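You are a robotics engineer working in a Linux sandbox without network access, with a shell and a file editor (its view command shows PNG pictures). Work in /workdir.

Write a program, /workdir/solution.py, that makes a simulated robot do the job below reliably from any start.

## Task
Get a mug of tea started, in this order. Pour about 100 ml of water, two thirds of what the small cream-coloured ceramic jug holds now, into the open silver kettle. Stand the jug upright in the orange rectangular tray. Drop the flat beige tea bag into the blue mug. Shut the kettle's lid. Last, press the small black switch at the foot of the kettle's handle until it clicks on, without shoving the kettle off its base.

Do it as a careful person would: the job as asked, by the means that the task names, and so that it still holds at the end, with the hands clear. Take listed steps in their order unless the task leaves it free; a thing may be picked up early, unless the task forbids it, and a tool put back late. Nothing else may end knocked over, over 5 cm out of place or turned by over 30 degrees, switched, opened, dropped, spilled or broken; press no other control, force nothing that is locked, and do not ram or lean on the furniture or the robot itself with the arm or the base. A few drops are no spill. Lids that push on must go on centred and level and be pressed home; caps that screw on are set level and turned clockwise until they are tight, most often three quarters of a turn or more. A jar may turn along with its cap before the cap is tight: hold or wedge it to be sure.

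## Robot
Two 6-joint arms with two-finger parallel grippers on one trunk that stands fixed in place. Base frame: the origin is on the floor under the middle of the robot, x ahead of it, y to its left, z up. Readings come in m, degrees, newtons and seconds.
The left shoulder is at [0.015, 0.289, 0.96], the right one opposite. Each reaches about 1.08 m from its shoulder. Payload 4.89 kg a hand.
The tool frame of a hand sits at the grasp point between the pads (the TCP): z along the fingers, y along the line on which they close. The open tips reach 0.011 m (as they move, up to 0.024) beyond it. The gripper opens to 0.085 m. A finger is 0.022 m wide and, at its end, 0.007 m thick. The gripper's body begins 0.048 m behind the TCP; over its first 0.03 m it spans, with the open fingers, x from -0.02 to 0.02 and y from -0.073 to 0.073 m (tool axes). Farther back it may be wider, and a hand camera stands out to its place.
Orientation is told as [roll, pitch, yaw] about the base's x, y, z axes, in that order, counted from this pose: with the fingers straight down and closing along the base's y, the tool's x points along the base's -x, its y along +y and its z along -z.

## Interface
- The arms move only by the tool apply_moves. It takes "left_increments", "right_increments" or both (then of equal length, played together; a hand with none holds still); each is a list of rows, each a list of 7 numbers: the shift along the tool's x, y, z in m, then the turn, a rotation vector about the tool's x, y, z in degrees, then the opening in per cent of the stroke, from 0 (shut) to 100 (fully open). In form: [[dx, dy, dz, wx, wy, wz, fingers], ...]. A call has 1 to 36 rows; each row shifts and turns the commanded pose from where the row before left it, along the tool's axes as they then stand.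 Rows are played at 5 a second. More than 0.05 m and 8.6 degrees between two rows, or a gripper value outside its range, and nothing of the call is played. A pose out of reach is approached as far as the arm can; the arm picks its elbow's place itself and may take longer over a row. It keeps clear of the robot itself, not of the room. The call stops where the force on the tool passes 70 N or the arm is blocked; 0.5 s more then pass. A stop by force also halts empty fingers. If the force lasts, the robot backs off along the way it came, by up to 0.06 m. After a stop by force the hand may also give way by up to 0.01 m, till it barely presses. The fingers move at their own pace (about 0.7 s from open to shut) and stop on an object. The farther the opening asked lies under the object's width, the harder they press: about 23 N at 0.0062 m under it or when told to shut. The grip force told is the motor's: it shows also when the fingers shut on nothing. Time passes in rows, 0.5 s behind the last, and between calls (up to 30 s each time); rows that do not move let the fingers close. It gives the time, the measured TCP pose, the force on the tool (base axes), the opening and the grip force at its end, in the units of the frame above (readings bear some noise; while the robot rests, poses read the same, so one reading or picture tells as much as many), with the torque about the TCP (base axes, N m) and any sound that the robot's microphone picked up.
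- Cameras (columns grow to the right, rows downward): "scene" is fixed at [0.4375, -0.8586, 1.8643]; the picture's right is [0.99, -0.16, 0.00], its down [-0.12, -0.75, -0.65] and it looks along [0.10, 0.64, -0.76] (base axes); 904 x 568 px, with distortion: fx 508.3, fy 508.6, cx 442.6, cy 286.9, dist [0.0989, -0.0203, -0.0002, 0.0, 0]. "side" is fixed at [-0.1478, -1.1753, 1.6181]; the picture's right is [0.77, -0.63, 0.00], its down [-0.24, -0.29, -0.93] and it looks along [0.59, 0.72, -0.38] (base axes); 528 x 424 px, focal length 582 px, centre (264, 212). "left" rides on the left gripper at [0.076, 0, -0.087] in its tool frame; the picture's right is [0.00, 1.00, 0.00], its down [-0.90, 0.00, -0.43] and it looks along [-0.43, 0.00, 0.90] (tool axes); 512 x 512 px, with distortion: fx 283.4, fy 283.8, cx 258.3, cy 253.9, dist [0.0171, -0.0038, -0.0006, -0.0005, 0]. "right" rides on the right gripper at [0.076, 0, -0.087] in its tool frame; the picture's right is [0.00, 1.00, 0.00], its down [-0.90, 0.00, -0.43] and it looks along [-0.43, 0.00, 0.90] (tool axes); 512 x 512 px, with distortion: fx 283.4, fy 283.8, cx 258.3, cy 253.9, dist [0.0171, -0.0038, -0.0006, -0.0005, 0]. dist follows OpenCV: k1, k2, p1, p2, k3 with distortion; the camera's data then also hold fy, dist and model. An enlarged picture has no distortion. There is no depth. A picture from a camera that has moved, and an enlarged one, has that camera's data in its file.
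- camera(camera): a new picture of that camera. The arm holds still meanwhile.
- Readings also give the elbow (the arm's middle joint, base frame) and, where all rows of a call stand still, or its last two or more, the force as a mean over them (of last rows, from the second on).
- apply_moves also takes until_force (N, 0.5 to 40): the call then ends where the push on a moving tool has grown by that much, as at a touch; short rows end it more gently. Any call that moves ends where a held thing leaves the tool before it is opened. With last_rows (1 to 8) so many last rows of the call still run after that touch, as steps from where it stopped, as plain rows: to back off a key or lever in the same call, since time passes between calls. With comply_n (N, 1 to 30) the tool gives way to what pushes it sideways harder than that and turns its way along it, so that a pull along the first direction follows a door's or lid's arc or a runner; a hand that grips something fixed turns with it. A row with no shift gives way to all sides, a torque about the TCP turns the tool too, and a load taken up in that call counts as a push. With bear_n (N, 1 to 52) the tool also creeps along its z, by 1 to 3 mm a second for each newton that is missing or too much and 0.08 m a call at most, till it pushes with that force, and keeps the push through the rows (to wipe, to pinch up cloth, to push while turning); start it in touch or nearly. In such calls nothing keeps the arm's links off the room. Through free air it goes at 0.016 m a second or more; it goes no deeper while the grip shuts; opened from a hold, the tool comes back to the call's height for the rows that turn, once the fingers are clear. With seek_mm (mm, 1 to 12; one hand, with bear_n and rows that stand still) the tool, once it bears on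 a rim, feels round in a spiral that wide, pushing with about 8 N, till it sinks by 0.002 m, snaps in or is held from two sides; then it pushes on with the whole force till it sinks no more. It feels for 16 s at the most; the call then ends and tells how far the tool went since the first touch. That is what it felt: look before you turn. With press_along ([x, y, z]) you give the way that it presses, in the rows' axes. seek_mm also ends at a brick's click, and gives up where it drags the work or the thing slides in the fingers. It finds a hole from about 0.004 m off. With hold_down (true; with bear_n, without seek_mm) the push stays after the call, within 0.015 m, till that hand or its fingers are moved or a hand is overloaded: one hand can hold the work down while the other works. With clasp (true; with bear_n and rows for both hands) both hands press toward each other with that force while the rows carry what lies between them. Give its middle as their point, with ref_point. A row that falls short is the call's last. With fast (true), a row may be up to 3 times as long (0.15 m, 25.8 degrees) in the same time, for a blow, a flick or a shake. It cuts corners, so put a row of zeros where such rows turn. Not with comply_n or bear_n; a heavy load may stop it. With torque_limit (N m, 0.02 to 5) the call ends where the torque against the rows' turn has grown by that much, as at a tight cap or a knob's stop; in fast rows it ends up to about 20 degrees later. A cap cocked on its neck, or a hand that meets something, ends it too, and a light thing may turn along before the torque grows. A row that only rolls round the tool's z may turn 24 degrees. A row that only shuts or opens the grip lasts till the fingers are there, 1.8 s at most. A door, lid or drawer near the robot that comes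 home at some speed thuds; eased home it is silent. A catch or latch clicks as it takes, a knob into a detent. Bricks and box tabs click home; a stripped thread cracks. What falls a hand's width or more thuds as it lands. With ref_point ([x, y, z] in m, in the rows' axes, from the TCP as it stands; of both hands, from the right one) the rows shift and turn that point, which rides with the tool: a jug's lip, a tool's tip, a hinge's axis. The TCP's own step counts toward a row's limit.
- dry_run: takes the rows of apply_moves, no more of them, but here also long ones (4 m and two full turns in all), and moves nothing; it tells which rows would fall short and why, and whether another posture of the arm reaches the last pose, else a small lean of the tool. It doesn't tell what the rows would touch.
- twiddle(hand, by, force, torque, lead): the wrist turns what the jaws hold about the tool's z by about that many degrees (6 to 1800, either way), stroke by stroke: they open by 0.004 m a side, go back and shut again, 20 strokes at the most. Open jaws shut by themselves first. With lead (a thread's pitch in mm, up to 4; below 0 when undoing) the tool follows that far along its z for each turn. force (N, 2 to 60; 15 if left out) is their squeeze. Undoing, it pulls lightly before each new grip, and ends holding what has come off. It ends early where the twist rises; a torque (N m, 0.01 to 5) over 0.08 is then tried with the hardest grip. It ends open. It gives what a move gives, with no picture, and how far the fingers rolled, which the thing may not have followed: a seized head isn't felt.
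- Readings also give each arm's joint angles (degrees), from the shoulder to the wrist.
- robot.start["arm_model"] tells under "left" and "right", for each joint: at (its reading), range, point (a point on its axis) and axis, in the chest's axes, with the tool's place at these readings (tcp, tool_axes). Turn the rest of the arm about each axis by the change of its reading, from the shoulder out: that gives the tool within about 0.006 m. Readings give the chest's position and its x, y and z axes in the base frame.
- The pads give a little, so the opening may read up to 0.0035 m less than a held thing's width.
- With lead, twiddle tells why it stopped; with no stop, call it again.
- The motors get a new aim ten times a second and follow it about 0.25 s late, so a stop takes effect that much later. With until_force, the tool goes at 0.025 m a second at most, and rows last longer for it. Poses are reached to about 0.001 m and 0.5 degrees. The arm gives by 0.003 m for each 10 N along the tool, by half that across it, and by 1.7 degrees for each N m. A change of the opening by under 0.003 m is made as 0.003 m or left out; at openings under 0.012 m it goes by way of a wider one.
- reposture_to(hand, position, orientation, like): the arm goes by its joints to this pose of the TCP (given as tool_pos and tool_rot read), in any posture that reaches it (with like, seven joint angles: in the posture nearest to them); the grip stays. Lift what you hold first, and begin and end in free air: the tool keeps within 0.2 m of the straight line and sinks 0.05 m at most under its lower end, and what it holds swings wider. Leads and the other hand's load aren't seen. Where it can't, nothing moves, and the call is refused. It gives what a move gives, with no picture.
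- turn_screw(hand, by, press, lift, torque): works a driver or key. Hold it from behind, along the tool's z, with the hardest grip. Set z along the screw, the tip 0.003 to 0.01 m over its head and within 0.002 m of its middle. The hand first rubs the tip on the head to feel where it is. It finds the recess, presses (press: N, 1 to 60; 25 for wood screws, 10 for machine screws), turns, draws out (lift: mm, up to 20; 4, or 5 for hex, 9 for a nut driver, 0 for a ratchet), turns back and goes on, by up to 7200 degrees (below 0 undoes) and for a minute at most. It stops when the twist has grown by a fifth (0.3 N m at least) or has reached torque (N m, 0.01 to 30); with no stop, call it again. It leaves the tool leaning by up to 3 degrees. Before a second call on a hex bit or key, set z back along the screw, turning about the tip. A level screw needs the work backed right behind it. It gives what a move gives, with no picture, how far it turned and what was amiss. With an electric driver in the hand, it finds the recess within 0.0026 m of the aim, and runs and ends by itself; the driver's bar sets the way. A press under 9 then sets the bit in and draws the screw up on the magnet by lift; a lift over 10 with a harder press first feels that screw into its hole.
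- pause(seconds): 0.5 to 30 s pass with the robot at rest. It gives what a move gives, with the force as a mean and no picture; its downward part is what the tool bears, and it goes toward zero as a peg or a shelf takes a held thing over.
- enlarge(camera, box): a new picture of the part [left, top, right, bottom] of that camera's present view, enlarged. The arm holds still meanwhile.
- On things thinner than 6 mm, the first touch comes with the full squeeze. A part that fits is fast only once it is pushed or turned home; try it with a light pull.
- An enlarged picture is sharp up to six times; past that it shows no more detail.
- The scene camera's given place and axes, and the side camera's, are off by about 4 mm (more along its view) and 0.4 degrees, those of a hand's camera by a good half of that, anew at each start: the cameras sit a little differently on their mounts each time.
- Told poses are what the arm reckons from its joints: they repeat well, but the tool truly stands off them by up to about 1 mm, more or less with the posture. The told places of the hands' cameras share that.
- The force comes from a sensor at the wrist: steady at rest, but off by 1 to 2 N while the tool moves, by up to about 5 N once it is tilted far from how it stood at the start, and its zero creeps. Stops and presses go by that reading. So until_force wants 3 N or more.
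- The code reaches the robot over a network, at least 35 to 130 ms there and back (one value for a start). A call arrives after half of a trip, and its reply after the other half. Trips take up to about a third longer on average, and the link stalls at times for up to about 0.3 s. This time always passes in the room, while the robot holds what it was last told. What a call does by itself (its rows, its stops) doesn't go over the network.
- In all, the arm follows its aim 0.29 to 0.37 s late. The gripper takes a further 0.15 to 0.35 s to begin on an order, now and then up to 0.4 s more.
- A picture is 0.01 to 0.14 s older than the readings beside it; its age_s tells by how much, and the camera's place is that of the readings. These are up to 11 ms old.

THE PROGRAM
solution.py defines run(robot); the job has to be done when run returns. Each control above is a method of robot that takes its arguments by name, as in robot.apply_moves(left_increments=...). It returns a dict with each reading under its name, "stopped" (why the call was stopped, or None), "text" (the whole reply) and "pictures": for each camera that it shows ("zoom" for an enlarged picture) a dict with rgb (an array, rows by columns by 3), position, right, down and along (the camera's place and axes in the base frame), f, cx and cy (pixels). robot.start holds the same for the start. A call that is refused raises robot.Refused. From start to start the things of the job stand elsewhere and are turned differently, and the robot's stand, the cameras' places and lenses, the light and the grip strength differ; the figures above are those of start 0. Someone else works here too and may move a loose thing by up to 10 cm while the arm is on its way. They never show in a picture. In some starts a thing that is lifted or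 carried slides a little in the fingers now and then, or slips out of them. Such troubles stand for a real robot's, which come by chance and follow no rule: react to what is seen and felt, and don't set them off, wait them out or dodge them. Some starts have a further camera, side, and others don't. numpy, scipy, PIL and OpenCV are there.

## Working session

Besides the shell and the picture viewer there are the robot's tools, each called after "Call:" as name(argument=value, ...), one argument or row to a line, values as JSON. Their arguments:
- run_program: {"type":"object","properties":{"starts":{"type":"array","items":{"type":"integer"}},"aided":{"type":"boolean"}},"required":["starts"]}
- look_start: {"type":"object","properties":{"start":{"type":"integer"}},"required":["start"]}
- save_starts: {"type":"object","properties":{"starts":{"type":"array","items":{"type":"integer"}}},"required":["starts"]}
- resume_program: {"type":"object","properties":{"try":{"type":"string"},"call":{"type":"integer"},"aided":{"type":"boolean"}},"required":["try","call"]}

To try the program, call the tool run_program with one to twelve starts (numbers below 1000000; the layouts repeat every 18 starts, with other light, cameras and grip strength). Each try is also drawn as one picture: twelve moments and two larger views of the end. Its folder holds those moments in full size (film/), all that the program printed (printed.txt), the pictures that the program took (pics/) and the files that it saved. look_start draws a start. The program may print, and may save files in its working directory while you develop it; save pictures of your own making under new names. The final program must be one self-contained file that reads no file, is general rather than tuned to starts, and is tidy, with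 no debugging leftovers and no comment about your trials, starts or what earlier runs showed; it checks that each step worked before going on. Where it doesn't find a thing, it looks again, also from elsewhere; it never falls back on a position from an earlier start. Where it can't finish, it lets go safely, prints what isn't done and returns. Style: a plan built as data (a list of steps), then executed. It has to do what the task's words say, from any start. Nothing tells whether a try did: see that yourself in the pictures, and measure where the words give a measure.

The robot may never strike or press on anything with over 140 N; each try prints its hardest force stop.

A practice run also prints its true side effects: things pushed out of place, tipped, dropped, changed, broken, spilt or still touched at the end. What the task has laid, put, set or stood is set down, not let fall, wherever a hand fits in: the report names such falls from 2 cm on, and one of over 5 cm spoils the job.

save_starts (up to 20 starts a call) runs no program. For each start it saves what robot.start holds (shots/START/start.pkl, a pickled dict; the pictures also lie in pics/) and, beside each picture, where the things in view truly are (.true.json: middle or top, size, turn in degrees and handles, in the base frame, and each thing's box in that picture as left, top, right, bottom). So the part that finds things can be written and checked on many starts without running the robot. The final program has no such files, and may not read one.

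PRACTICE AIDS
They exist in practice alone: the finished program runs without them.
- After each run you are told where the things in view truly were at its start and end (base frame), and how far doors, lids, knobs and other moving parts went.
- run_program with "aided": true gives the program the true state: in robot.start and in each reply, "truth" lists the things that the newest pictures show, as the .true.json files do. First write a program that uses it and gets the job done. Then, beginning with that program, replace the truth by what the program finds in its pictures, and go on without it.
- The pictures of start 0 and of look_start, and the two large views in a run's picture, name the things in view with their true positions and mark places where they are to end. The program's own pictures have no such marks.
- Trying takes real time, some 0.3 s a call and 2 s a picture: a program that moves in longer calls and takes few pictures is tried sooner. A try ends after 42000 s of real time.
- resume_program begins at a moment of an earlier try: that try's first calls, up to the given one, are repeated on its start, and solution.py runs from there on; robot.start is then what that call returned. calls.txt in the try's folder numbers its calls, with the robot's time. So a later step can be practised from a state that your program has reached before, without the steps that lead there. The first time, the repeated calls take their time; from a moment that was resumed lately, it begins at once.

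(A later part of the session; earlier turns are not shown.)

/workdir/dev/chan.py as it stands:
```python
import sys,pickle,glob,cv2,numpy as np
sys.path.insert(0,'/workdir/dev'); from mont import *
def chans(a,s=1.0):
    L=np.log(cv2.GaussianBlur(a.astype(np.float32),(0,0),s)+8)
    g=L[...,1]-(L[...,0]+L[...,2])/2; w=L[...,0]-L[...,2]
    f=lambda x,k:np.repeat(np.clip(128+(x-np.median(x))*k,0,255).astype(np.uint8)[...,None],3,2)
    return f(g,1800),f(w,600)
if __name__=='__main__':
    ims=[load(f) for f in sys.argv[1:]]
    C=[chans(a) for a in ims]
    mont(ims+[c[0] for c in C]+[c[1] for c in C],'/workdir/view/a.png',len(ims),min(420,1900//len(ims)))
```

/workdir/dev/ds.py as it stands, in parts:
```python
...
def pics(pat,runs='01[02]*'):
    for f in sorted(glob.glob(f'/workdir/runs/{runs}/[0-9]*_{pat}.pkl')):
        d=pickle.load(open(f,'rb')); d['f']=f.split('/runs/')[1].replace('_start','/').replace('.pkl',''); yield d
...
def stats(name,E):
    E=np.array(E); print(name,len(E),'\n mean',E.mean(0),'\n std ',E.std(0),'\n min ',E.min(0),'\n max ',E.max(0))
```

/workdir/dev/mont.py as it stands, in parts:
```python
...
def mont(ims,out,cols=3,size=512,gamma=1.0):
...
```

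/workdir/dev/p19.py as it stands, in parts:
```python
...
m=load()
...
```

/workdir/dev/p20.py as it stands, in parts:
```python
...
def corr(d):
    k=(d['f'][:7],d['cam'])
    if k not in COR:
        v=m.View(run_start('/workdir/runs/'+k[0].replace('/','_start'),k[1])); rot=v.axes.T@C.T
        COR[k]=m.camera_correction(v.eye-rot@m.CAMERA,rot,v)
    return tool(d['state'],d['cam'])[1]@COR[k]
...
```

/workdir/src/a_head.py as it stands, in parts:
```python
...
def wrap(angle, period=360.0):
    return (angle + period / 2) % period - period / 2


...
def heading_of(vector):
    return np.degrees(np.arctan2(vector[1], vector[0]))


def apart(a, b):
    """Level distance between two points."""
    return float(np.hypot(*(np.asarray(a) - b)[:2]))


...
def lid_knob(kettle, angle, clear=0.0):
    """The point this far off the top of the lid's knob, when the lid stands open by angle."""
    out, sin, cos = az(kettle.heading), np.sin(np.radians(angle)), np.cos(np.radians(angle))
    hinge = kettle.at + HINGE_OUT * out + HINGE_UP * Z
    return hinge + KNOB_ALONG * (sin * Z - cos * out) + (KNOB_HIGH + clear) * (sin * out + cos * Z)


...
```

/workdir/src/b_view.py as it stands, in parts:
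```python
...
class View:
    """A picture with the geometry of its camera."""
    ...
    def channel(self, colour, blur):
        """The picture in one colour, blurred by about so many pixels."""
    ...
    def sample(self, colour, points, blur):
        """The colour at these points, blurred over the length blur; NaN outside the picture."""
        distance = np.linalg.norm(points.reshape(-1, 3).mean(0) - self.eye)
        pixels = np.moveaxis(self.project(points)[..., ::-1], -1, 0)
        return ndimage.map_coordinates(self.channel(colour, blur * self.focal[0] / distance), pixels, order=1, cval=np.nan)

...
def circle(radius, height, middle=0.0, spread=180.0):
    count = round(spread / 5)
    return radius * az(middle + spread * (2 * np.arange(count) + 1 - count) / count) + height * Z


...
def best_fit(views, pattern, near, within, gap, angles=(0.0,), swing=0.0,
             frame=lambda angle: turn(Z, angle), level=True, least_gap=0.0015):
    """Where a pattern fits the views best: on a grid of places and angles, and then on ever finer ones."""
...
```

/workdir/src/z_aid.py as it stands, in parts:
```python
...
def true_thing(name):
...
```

View /workdir/view/a.png

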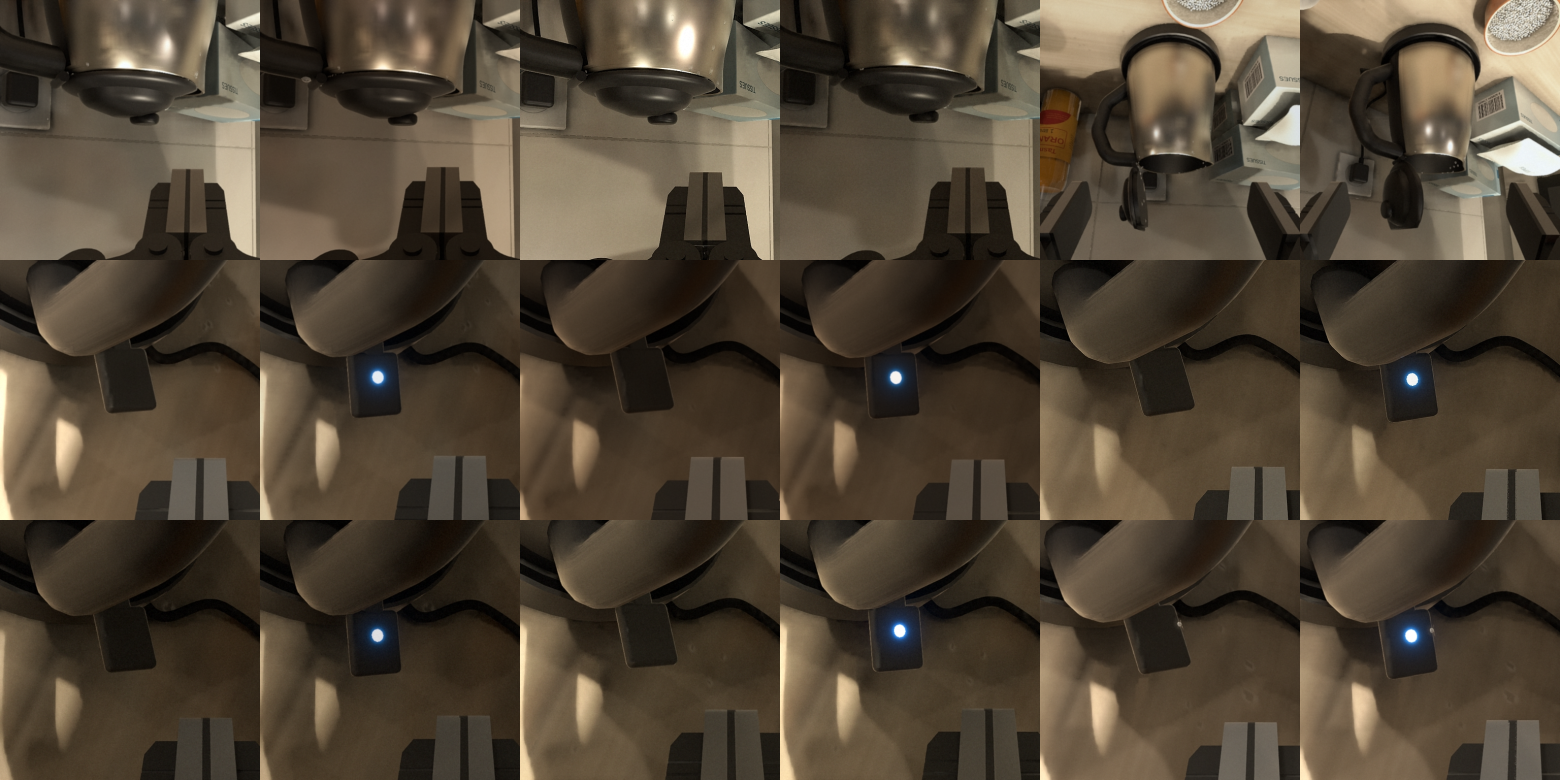

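```bash
cd /workdir/dev; cat > q3.py <<'E'
from p20 import *
from chan import chans
az=m.az
R=[];ims=[]
for tag in('inspect-mug_*','bag_to_mug_lz'):
  for d in pics(tag):
    v=m.View(d['pic'],corr(d)); t=true_thing(m,d['truth']['mug']); b=d['truth']['tea bag']['centre']; inside=m.apart(b,t.at)<.03 and b[2]<.99
    pts=t.at+np.concatenate([m.circle(r,.012) for r in(.006,.013,.019,.024)]); wall=t.at+m.circle(.034,.07,m.heading_of(t.at-v.eye),100)
    row=[inside]
    for c in(m.CREAM,m.WARM,m.CREAM*4+m.WARM,m.CREAM-.1*m.WARM):
        s=v.sample(c,pts,.0015); w=np.nanmedian(v.sample(c,wall,.0015)); row+=[np.nanpercentile(s,85)-w,np.nanpercentile(s,85)-np.nanpercentile(s,15)]
    R.append(row)
    if tag[0]=='i' and len(ims)<6: ims.append(v.rgb)
R=np.array(R)
for k in(0,1): stats(str(k),R[R[:,0]==k])
mont(ims+[chans(a,2)[0] for a in ims],'/workdir/view/a.png',6,260)
L=[]
for d in pics('press_switch_*'):
    v=m.View(d['pic']); w=v.channel(m.WARM,2); L.append(round(float(np.median(w)-w.min()),2))
print(L)
L=[]
for d in pics('shut_lid_*'):
    v=m.View(d['pic'],corr(d)); k=true_thing(m,d['truth']['kettle'])
    L.append([v.sample(m.BRIGHT,m.lid_knob(k,0,c)[None],.0005)[0] for c in np.arange(-.008,.0121,.002)])
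print(np.array(L).round(1))
E
python3 q3.py
```

```text
0 25 
 mean [0.     0.0144 0.016  0.0555 0.0972 0.1152 0.1583 0.0095 0.0077] 
 std  [0.     0.0075 0.0038 0.0371 0.022  0.0632 0.0351 0.0052 0.0021] 
 min  [ 0.      0.002   0.0068 -0.0084  0.0573  0.0016  0.0782  0.0015  0.0045] 
 max  [0.     0.0258 0.0218 0.1046 0.1424 0.1894 0.2268 0.0202 0.0119]
1 30 
 mean [1.     0.0352 0.0295 0.1331 0.1418 0.2669 0.2541 0.0229 0.0162] 
 std  [0.     0.0034 0.0062 0.0287 0.0324 0.0384 0.0537 0.0029 0.0039] 
 min  [1.     0.0283 0.016  0.0627 0.0744 0.1703 0.1415 0.0158 0.0093] 
 max  [1.     0.0418 0.0381 0.1764 0.1922 0.3356 0.3312 0.0267 0.0237]
[0.39, 1.46, 0.39, 1.58, 0.55, 1.53, 0.47, 1.67, 0.31, 1.52, 0.42, 1.52, 0.41, 1.55, 0.47, 1.65, 0.4, 1.72, 0.31, 1.59, 0.38, 1.58, 0.42, 1.55, 0.37, 1.52, 0.37, 1.71, 0.47, 1.59]
[[3.1 3.5 3.5 4.1 4.8 4.8 4.8 4.8 4.8 4.8 4.7]
 [3.2 2.9 3.1 3.4 4.4 4.7 4.7 4.7 4.7 4.7 4.6]
 [3.1 3.4 3.8 3.7 4.3 4.4 4.5 4.4 4.4 4.5 4.4]
 [3.4 3.7 3.7 4.6 4.8 4.8 4.8 4.8 4.7 4.8 4.8]
 [3.  3.5 3.8 4.2 4.5 4.5 4.5 4.5 4.5 4.5 4.4]
 [2.7 3.2 3.7 3.8 4.5 4.6 4.6 4.6 4.6 4.6 4.6]
 [3.5 3.8 3.7 4.3 4.7 4.6 4.6 4.6 4.6 4.6 4.5]
 [2.9 3.3 3.4 3.9 4.5 4.5 4.5 4.5 4.5 4.5 4.4]
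 [2.8 3.  3.4 4.3 4.7 4.7 4.7 4.7 4.7 4.7 4.6]
 [3.2 3.6 3.7 4.3 4.9 4.9 4.9 4.9 4.9 4.9 4.8]
 [3.4 3.7 4.  4.  4.9 4.9 4.9 5.  5.  4.9 4.9]
 [3.  3.5 3.7 3.8 4.4 4.4 4.4 4.4 4.4 4.4 4.3]
 [2.9 3.3 3.6 3.6 4.2 4.3 4.3 4.4 4.4 4.4 4.2]
 [2.8 3.1 3.5 4.3 4.5 4.5 4.5 4.5 4.6 4.5 4.5]
 [3.2 3.7 3.7 4.3 4.6 4.6 4.6 4.6 4.6 4.6 4.5]]
```

View /workdir/view/a.png

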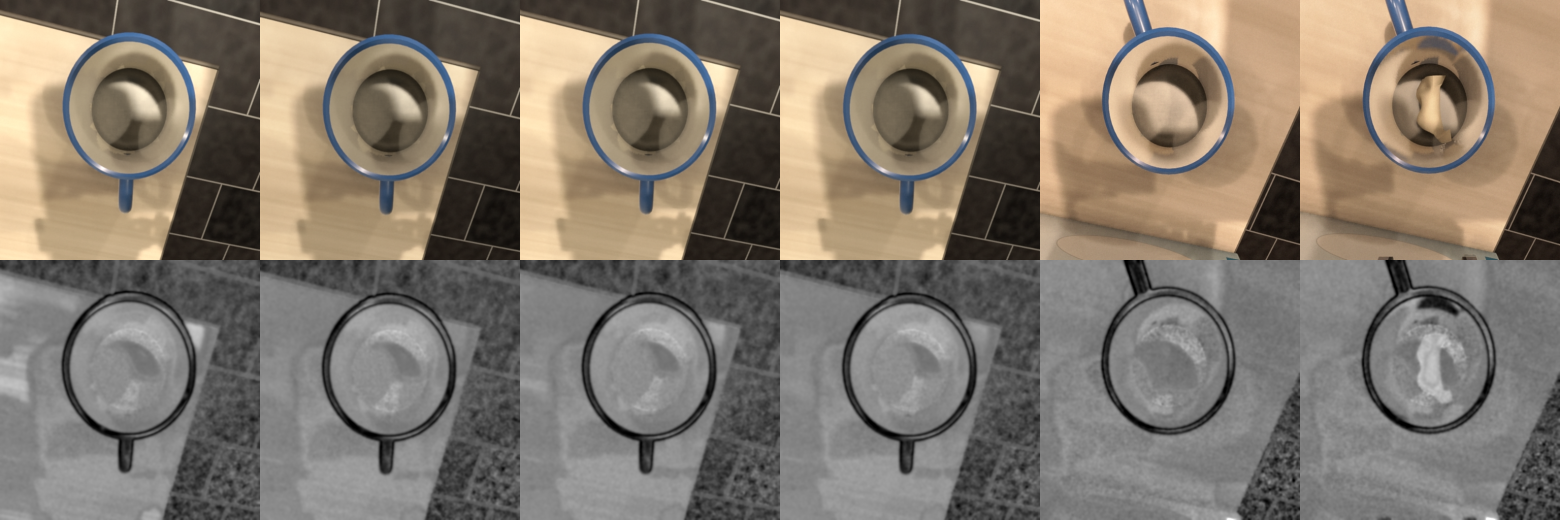

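```bash
cd /workdir/dev; cat > q3.py <<'E'
from p20 import *
D=[];Y=[]
for tag in('inspect-mug_*','bag_to_mug_lz'):
  for d in pics(tag):
    v=m.View(d['pic'],corr(d)); t=true_thing(m,d['truth']['mug']); b=d['truth']['tea bag']['centre']; inside=m.apart(b,t.at)<.03 and b[2]<.99
    pts=t.at+np.concatenate([m.circle(r,.012) for r in(.006,.013,.019,.024)]); wall=t.at+m.circle(.034,.07,m.heading_of(t.at-v.eye),100)
    D.append((np.array([v.sample(c,pts,.0015) for c in(m.CREAM,m.WARM,m.BRIGHT)]),np.array([v.sample(c,wall,.0015) for c in(m.CREAM,m.WARM,m.BRIGHT)]))); Y.append(inside)
Y=np.array(Y);out=[]
for b in np.arange(-.2,.21,.05):
 for c in np.arange(0,.041,.004):
  for p in(75,85,92):
   for ref in('wall','low','mid'):
    w=np.array([1,b,c]); s=np.array([np.nanpercentile(w@a,p)-(np.nanmedian(w@q) if ref=='wall' else np.nanpercentile(w@a,10 if ref=='low' else 30)) for a,q in D])
    out.append(((s[Y].mean()-s[~Y].mean())/(s[Y].std()+s[~Y].std()),round(b,2),round(c,3),p,ref,s[~Y].max().round(4),s[Y].min().round(4),s[~Y].mean().round(4),s[Y].mean().round(4)))
for o in sorted(out)[::-1][:10]: print(*o)
E
python3 q3.py
```

```text
7.3329945911160035 0.2 0.036 75 low 0.0178 0.0535 0.0124 0.0657
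7.217982243723534 0.2 0.04 75 low 0.0174 0.053 0.0117 0.067
7.2066184819010415 0.15 0.036 75 low 0.0154 0.046 0.01 0.059
7.075837943382187 0.2 0.036 85 low 0.0206 0.0561 0.0147 0.0685
7.050835634138428 0.2 0.04 85 low 0.0193 0.0558 0.0137 0.0698
6.8739007597563955 0.15 0.04 75 low 0.0155 0.0466 0.01 0.0605
6.828786132396929 0.1 0.032 75 low 0.0125 0.0391 0.0086 0.0512
6.81740174273021 0.2 0.032 75 low 0.0198 0.053 0.0135 0.0645
6.812892281784834 0.15 0.032 75 low 0.0162 0.0463 0.0107 0.0578
6.767062775844954 0.2 0.04 92 low 0.0217 0.0582 0.0152 0.0723
```

```bash
cd /workdir/runs; grep -h -E "held|stop:|Trouble|moved" 01[02]*/printed.txt --with-filename | cut -c1-170 | sed 's/_start/\//; s/.printed.txt//' | head -70; sed -n 1,200p 012_start216/calls.txt | cut -c1-110 | awk 'NR%3==0' | head -70
```

```text
010/202:Trouble while trying to drop the tea bag into the mug: the left arm does not reach [ 0.72 -0.11  1.12] 180.5
010/202:Trouble while trying to drop the tea bag into the mug: the left arm does not reach [ 0.72 -0.11  1.12] 193.7
010/202:Trouble while trying to drop the tea bag into the mug: the left arm does not reach [ 0.72 -0.11  1.12] 206.8
010/202:Trouble while trying to drop the tea bag into the mug: the left arm does not reach [ 0.72 -0.11  1.12] 221.2
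010/204:   moved milk jug [0.52, 0.045, 0.978] 13.0 -> [0.534, 0.027, 0.978] -120.0 t 38.8 L [0.34 0.52 1.29] R [0.52 0.03 1.02]
010/204:   stop: stopped in row 12 (right hand): the arm was blocked (hand on something outside); the commanded pose is now the measured one
010/204:Trouble while trying to stand the jug in the tray: the right arm was stopped: stopped in row 12 (right hand): the arm was blocked (hand on someth
010/204:   stop: stopped in row 3 (right hand): the arm was blocked (hand on something outside); the commanded pose is now the measured one
010/204:Trouble while trying to stand the jug in the tray: the right arm was stopped: stopped in row 3 (right hand): the arm was blocked (hand on somethi
010/204:   stop: stopped in row 3 (right hand): the arm was blocked (hand on something outside); the commanded pose is now the measured one
010/204:Trouble while trying to stand the jug in the tray: the right arm was stopped: stopped in row 3 (right hand): the arm was blocked (hand on somethi
010/204:   stop: stopped in row 3 (right hand): the arm was blocked (hand on something outside); the commanded pose is now the measured one
010/204:Trouble while trying to stand the jug in the tray: the right arm was stopped: stopped in row 3 (right hand): the arm was blocked (hand on somethi
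010/206:   moved milk jug [0.628, -0.083, 0.978] 29.0 -> [0.64, -0.106, 0.978] -154.0 t 43.4 L [0.34 0.52 1.29] R [ 0.63 -0.09  1.02]
010/206:   held left open 0.058 tilt 4 foot 1.113 model 1.1146 t 88.9
010/206:   held left open 0.0577 tilt 9 foot 1.109 model 1.1166 t 111.8
010/206:   held left open 0.0577 tilt 12 foot 0.94 model 0.9509 t 119.5
010/207:   moved milk jug [0.593, -0.163, 0.979] -17.0 -> [0.599, -0.183, 0.978] -131.0 t 40.8 L [0.34 0.52 1.29] R [ 0.59 -0.18  1.03]
010/207:   held left open 0.058 tilt 4 foot 1.112 model 1.1167 t 84.8
010/207:   held left open 0.058 tilt 4 foot 1.112 model 1.1166 t 108.3
010/207:   held left open 0.0575 tilt 8 foot 0.941 model 0.9496 t 115.6
010/207:   held right open 0.0596 tilt 4 foot 0.997 model 1.0008 t 157.9
010/207:   held right open 0.0596 tilt 4 foot 0.95 model 0.9539 t 159.8
010/217:   held left open 0.058 tilt 5 foot 1.112 model 1.1165 t 75.6
010/217:   held left open 0.058 tilt 5 foot 1.112 model 1.1164 t 98.4
010/217:   held left open 0.0576 tilt 6 foot 0.943 model 0.95 t 105.7
010/217:   held right open 0.064 tilt 6 foot 0.925 model 0.9351 t 137.5
010/217:   held right open 0.064 tilt 6 foot 0.989 model 0.9997 t 142.3
010/217:   held right open 0.064 tilt 6 foot 0.944 model 0.9542 t 143.9
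012/216:   moved milk jug [0.526, -0.176, 0.978] -4.0 -> [0.535, -0.197, 0.979] -135.0 t 41.9 L [0.34 0.52 1.29] R [ 0.53 -0.19  1.02]
012/218:   moved milk jug [0.517, -0.105, 0.978] 126.0 -> [0.537, -0.106, 0.979] -129.0 t 37.7 L [0.34 0.52 1.29] R [ 0.53 -0.1   1.02]
012/218:Trouble while trying to drop the tea bag into the mug: the tea bag is not in the mug 214.6
012/218:Trouble while trying to drop the tea bag into the mug: cannot find the tea bag 268.7
012/218:Trouble while trying to drop the tea bag into the mug: cannot find the tea bag 321.1
012/218:Trouble while trying to drop the tea bag into the mug: cannot find the tea bag 373.6
012/219:   moved milk jug [0.49, -0.245, 0.978] -6.0 -> [0.497, -0.268, 0.978] -140.0 t 38.2 L [0.34 0.52 1.29] R [ 0.49 -0.26  1.02]
012/219:   held left open 0.0581 tilt 5 foot 1.11 model 1.1156 t 82.4
012/219:   held left open 0.0581 tilt 5 foot 1.111 model 1.1177 t 105.5
012/219:   held left open 0.0581 tilt 5 foot 0.946 model 0.9515 t 114.7
012/220:   held left open 0.058 tilt 3 foot 1.114 model 1.1164 t 75.2
012/220:   held left open 0.058 tilt 6 foot 1.112 model 1.1173 t 98.1
012/220:   held left open 0.058 tilt 6 foot 0.944 model 0.9496 t 106.6
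012/220:   held right open 0.0631 tilt 7 foot 0.988 model 0.9991 t 144.7
012/220:   held right open 0.0631 tilt 7 foot 0.944 model 0.9546 t 146.5
012/221:   moved milk jug [0.559, -0.185, 0.978] 139.0 -> [0.577, -0.184, 0.978] -131.0 t 38.9 L [0.34 0.52 1.29] R [ 0.57 -0.18  1.03]
012/222:   moved milk jug [0.521, 0.045, 0.979] 13.0 -> [0.535, 0.027, 0.979] -119.0 t 38.5 L [0.34 0.52 1.29] R [0.52 0.03 1.02]
012/222:   held left open 0.0577 tilt 8 foot 1.107 model 1.117 t 103.8
012/222:   held left open 0.0577 tilt 9 foot 0.941 model 0.9505 t 110.9
012/222:   held right open 0.0633 tilt 6 foot 0.989 model 1.0001 t 153.0
012/222:   held right open 0.0633 tilt 6 foot 0.942 model 0.9534 t 154.6
012/224:   moved milk jug [0.629, -0.083, 0.978] 29.0 -> [0.636, -0.105, 0.978] -174.0 t 41.0 L [0.34 0.52 1.29] R [ 0.63 -0.09  1.02]
012/224:   moved milk jug [0.636, -0.106, 0.978] -174.0 -> [0.647, -0.097, 0.979] -112.0 t 147.4 L [0.34 0.52 1.29] R [ 0.64 -0.09  1.02]
012/226:   moved milk jug [0.557, -0.149, 0.978] 64.0 -> [0.577, -0.162, 0.978] -131.0 t 39.3 L [0.34 0.52 1.29] R [ 0.57 -0.15  1.02]
012/227:   moved milk jug [0.587, -0.176, 0.978] 17.0 -> [0.603, -0.195, 0.974] -133.0 t 41.4 L [0.34 0.52 1.29] R [ 0.59 -0.19  1.02]
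012/227:   held left open 0.0579 tilt 3 foot 0.947 model 0.9495 t 115.1
012/227:   held right open 0.0627 tilt 6 foot 0.989 model 1.0002 t 152.9
012/227:   held right open 0.0627 tilt 6 foot 0.943 model 0.9537 t 154.7
012/229:   moved milk jug [0.65, -0.015, 0.978] 155.0 -> [0.667, -0.009, 0.978] -117.0 t 39.4 L [0.34 0.52 1.29] R [ 0.66 -0.    1.02]
012/229:   held left open 0.058 tilt 5 foot 1.112 model 1.1171 t 81.2
012/229:   held left open 0.058 tilt 5 foot 1.112 model 1.1167 t 103.7
012/229:   held left open 0.0576 tilt 7 foot 0.942 model 0.9504 t 109.3
012/229:   held right open 0.0589 tilt 5 foot 0.994 model 0.9997 t 147.0
012/229:   held right open 0.0589 tilt 5 foot 0.949 model 0.9537 t 148.6
012/231:   moved milk jug [0.636, -0.087, 0.978] 165.0 -> [0.65, -0.082, 0.979] -122.0 t 40.0 L [0.34 0.52 1.29] R [ 0.64 -0.08  1.02]
012/231:   moved tea bag [0.557, 0.523, 0.996] None -> [0.549, 0.532, 0.94] None t 202.8 L [0.56 0.52 1.02] R [ 0.34 -0.52  1.29]
3 5.9 s enlarge
6 13.4 s apply_moves
9 17.9 s apply_moves
12 20.2 s enlarge
15 26.4 s apply_moves
18 31.8 s enlarge
21 36.8 s apply_moves
24 40.5 s apply_moves
27 51.9 s apply_moves
30 56.4 s apply_moves
33 60.2 s enlarge
36 69.5 s apply_moves
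39 73.0 s apply_moves
42 76.5 s enlarge
45 87.0 s pause
48 98.3 s apply_moves
51 107.9 s apply_moves
54 115.9 s apply_moves
57 120.3 s apply_moves
60 127.6 s apply_moves
63 136.0 s apply_moves
66 139.5 s apply_moves
69 145.5 s apply_moves
72 149.1 s apply_moves
75 152.7 s enlarge
78 158.7 s camera
81 160.6 s enlarge
84 167.5 s apply_moves
87 176.4 s apply_moves
90 178.6 s apply_moves
93 182.3 s apply_moves
96 186.0 s enlarge
99 191.8 s apply_moves
102 195.2 s apply_moves
105 200.1 s apply_moves
108 204.5 s apply_moves
111 210.9 s apply_moves
114 215.9 s camera
117 220.9 s apply_moves
120 224.2 s apply_moves
123 225.6 s apply_moves
126 232.7 s enlarge
129 237.2 s apply_moves
132 247.1 s apply_moves
135 253.3 s apply_moves
138 256.3 s apply_moves
141 260.5 s apply_moves
144 266.1 s apply_moves
147 269.1 s enlarge
150 277.7 s apply_moves
153 280.7 s apply_moves
156 286.1 s apply_moves
159 289.0 s apply_moves
```

```bash
cd /workdir/dev; cat > q4.py <<'E'
from p20 import *
ims=[]
for d in pics('jug_to_tray_r'):
    v=m.View(d['pic'],corr(d)); t=true_thing(m,d['truth']['parts tray']); row=[]
    for rows in(512,215):
        v=m.View(d['pic'],corr(d)); v.rgb=v.rgb[:rows]
        b=m.best_fit([v],m.tray_pattern,t.at+(.03,.02,0),.13,.008,np.arange(0,180,7.5),4)
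        row+=[round(m.apart(b.at,t.at)*1000),round(float(m.wrap(b.heading-t.heading,180)),1),round(float(b.score),2)]
    print(d['f'][:11],row); ims.append(d['pic']['rgb'])
mont(ims[:12],'/workdir/view/a.png',6,260)
E
python3 q4.py
```

```text
010/202/018 [5, -1.5, 0.36, 13, 7.3, 0.1]
010/205/016 [40, -88.3, 0.37, 148, -5.8, 0.02]
010/206/020 [2, 0.7, 0.45, 37, -89.3, 0.2]
010/207/018 [4, -5.0, 0.38, 62, 62.7, 0.12]
010/217/018 [42, -89.7, 0.38, 129, -65.0, 0.03]
012/216/018 [0, -1.7, 0.35, 46, 86.7, 0.11]
012/218/018 [1, -0.2, 0.46, 18, 73.8, 0.1]
012/219/018 [2, 0.2, 0.39, 7, -5.0, 0.13]
012/220/018 [1, -0.2, 0.47, 16, 12.2, 0.12]
012/221/018 [2, 0.0, 0.38, 11, 51.7, 0.09]
012/222/019 [1, 0.5, 0.44, 6, -59.0, 0.11]
012/224/020 [2, -0.3, 0.41, 1, -0.3, 0.27]
012/226/018 [2, 1.0, 0.45, 27, -77.7, 0.12]
012/227/018 [0, -1.0, 0.34, 3, 0.7, 0.11]
012/229/018 [0, 0.0, 0.46, 26, 73.8, 0.1]
012/231/018 [1, -0.8, 0.49, 80, 58.0, 0.09]
012/233/016 [2, -0.7, 0.34, 24, -0.3, 0.13]
```

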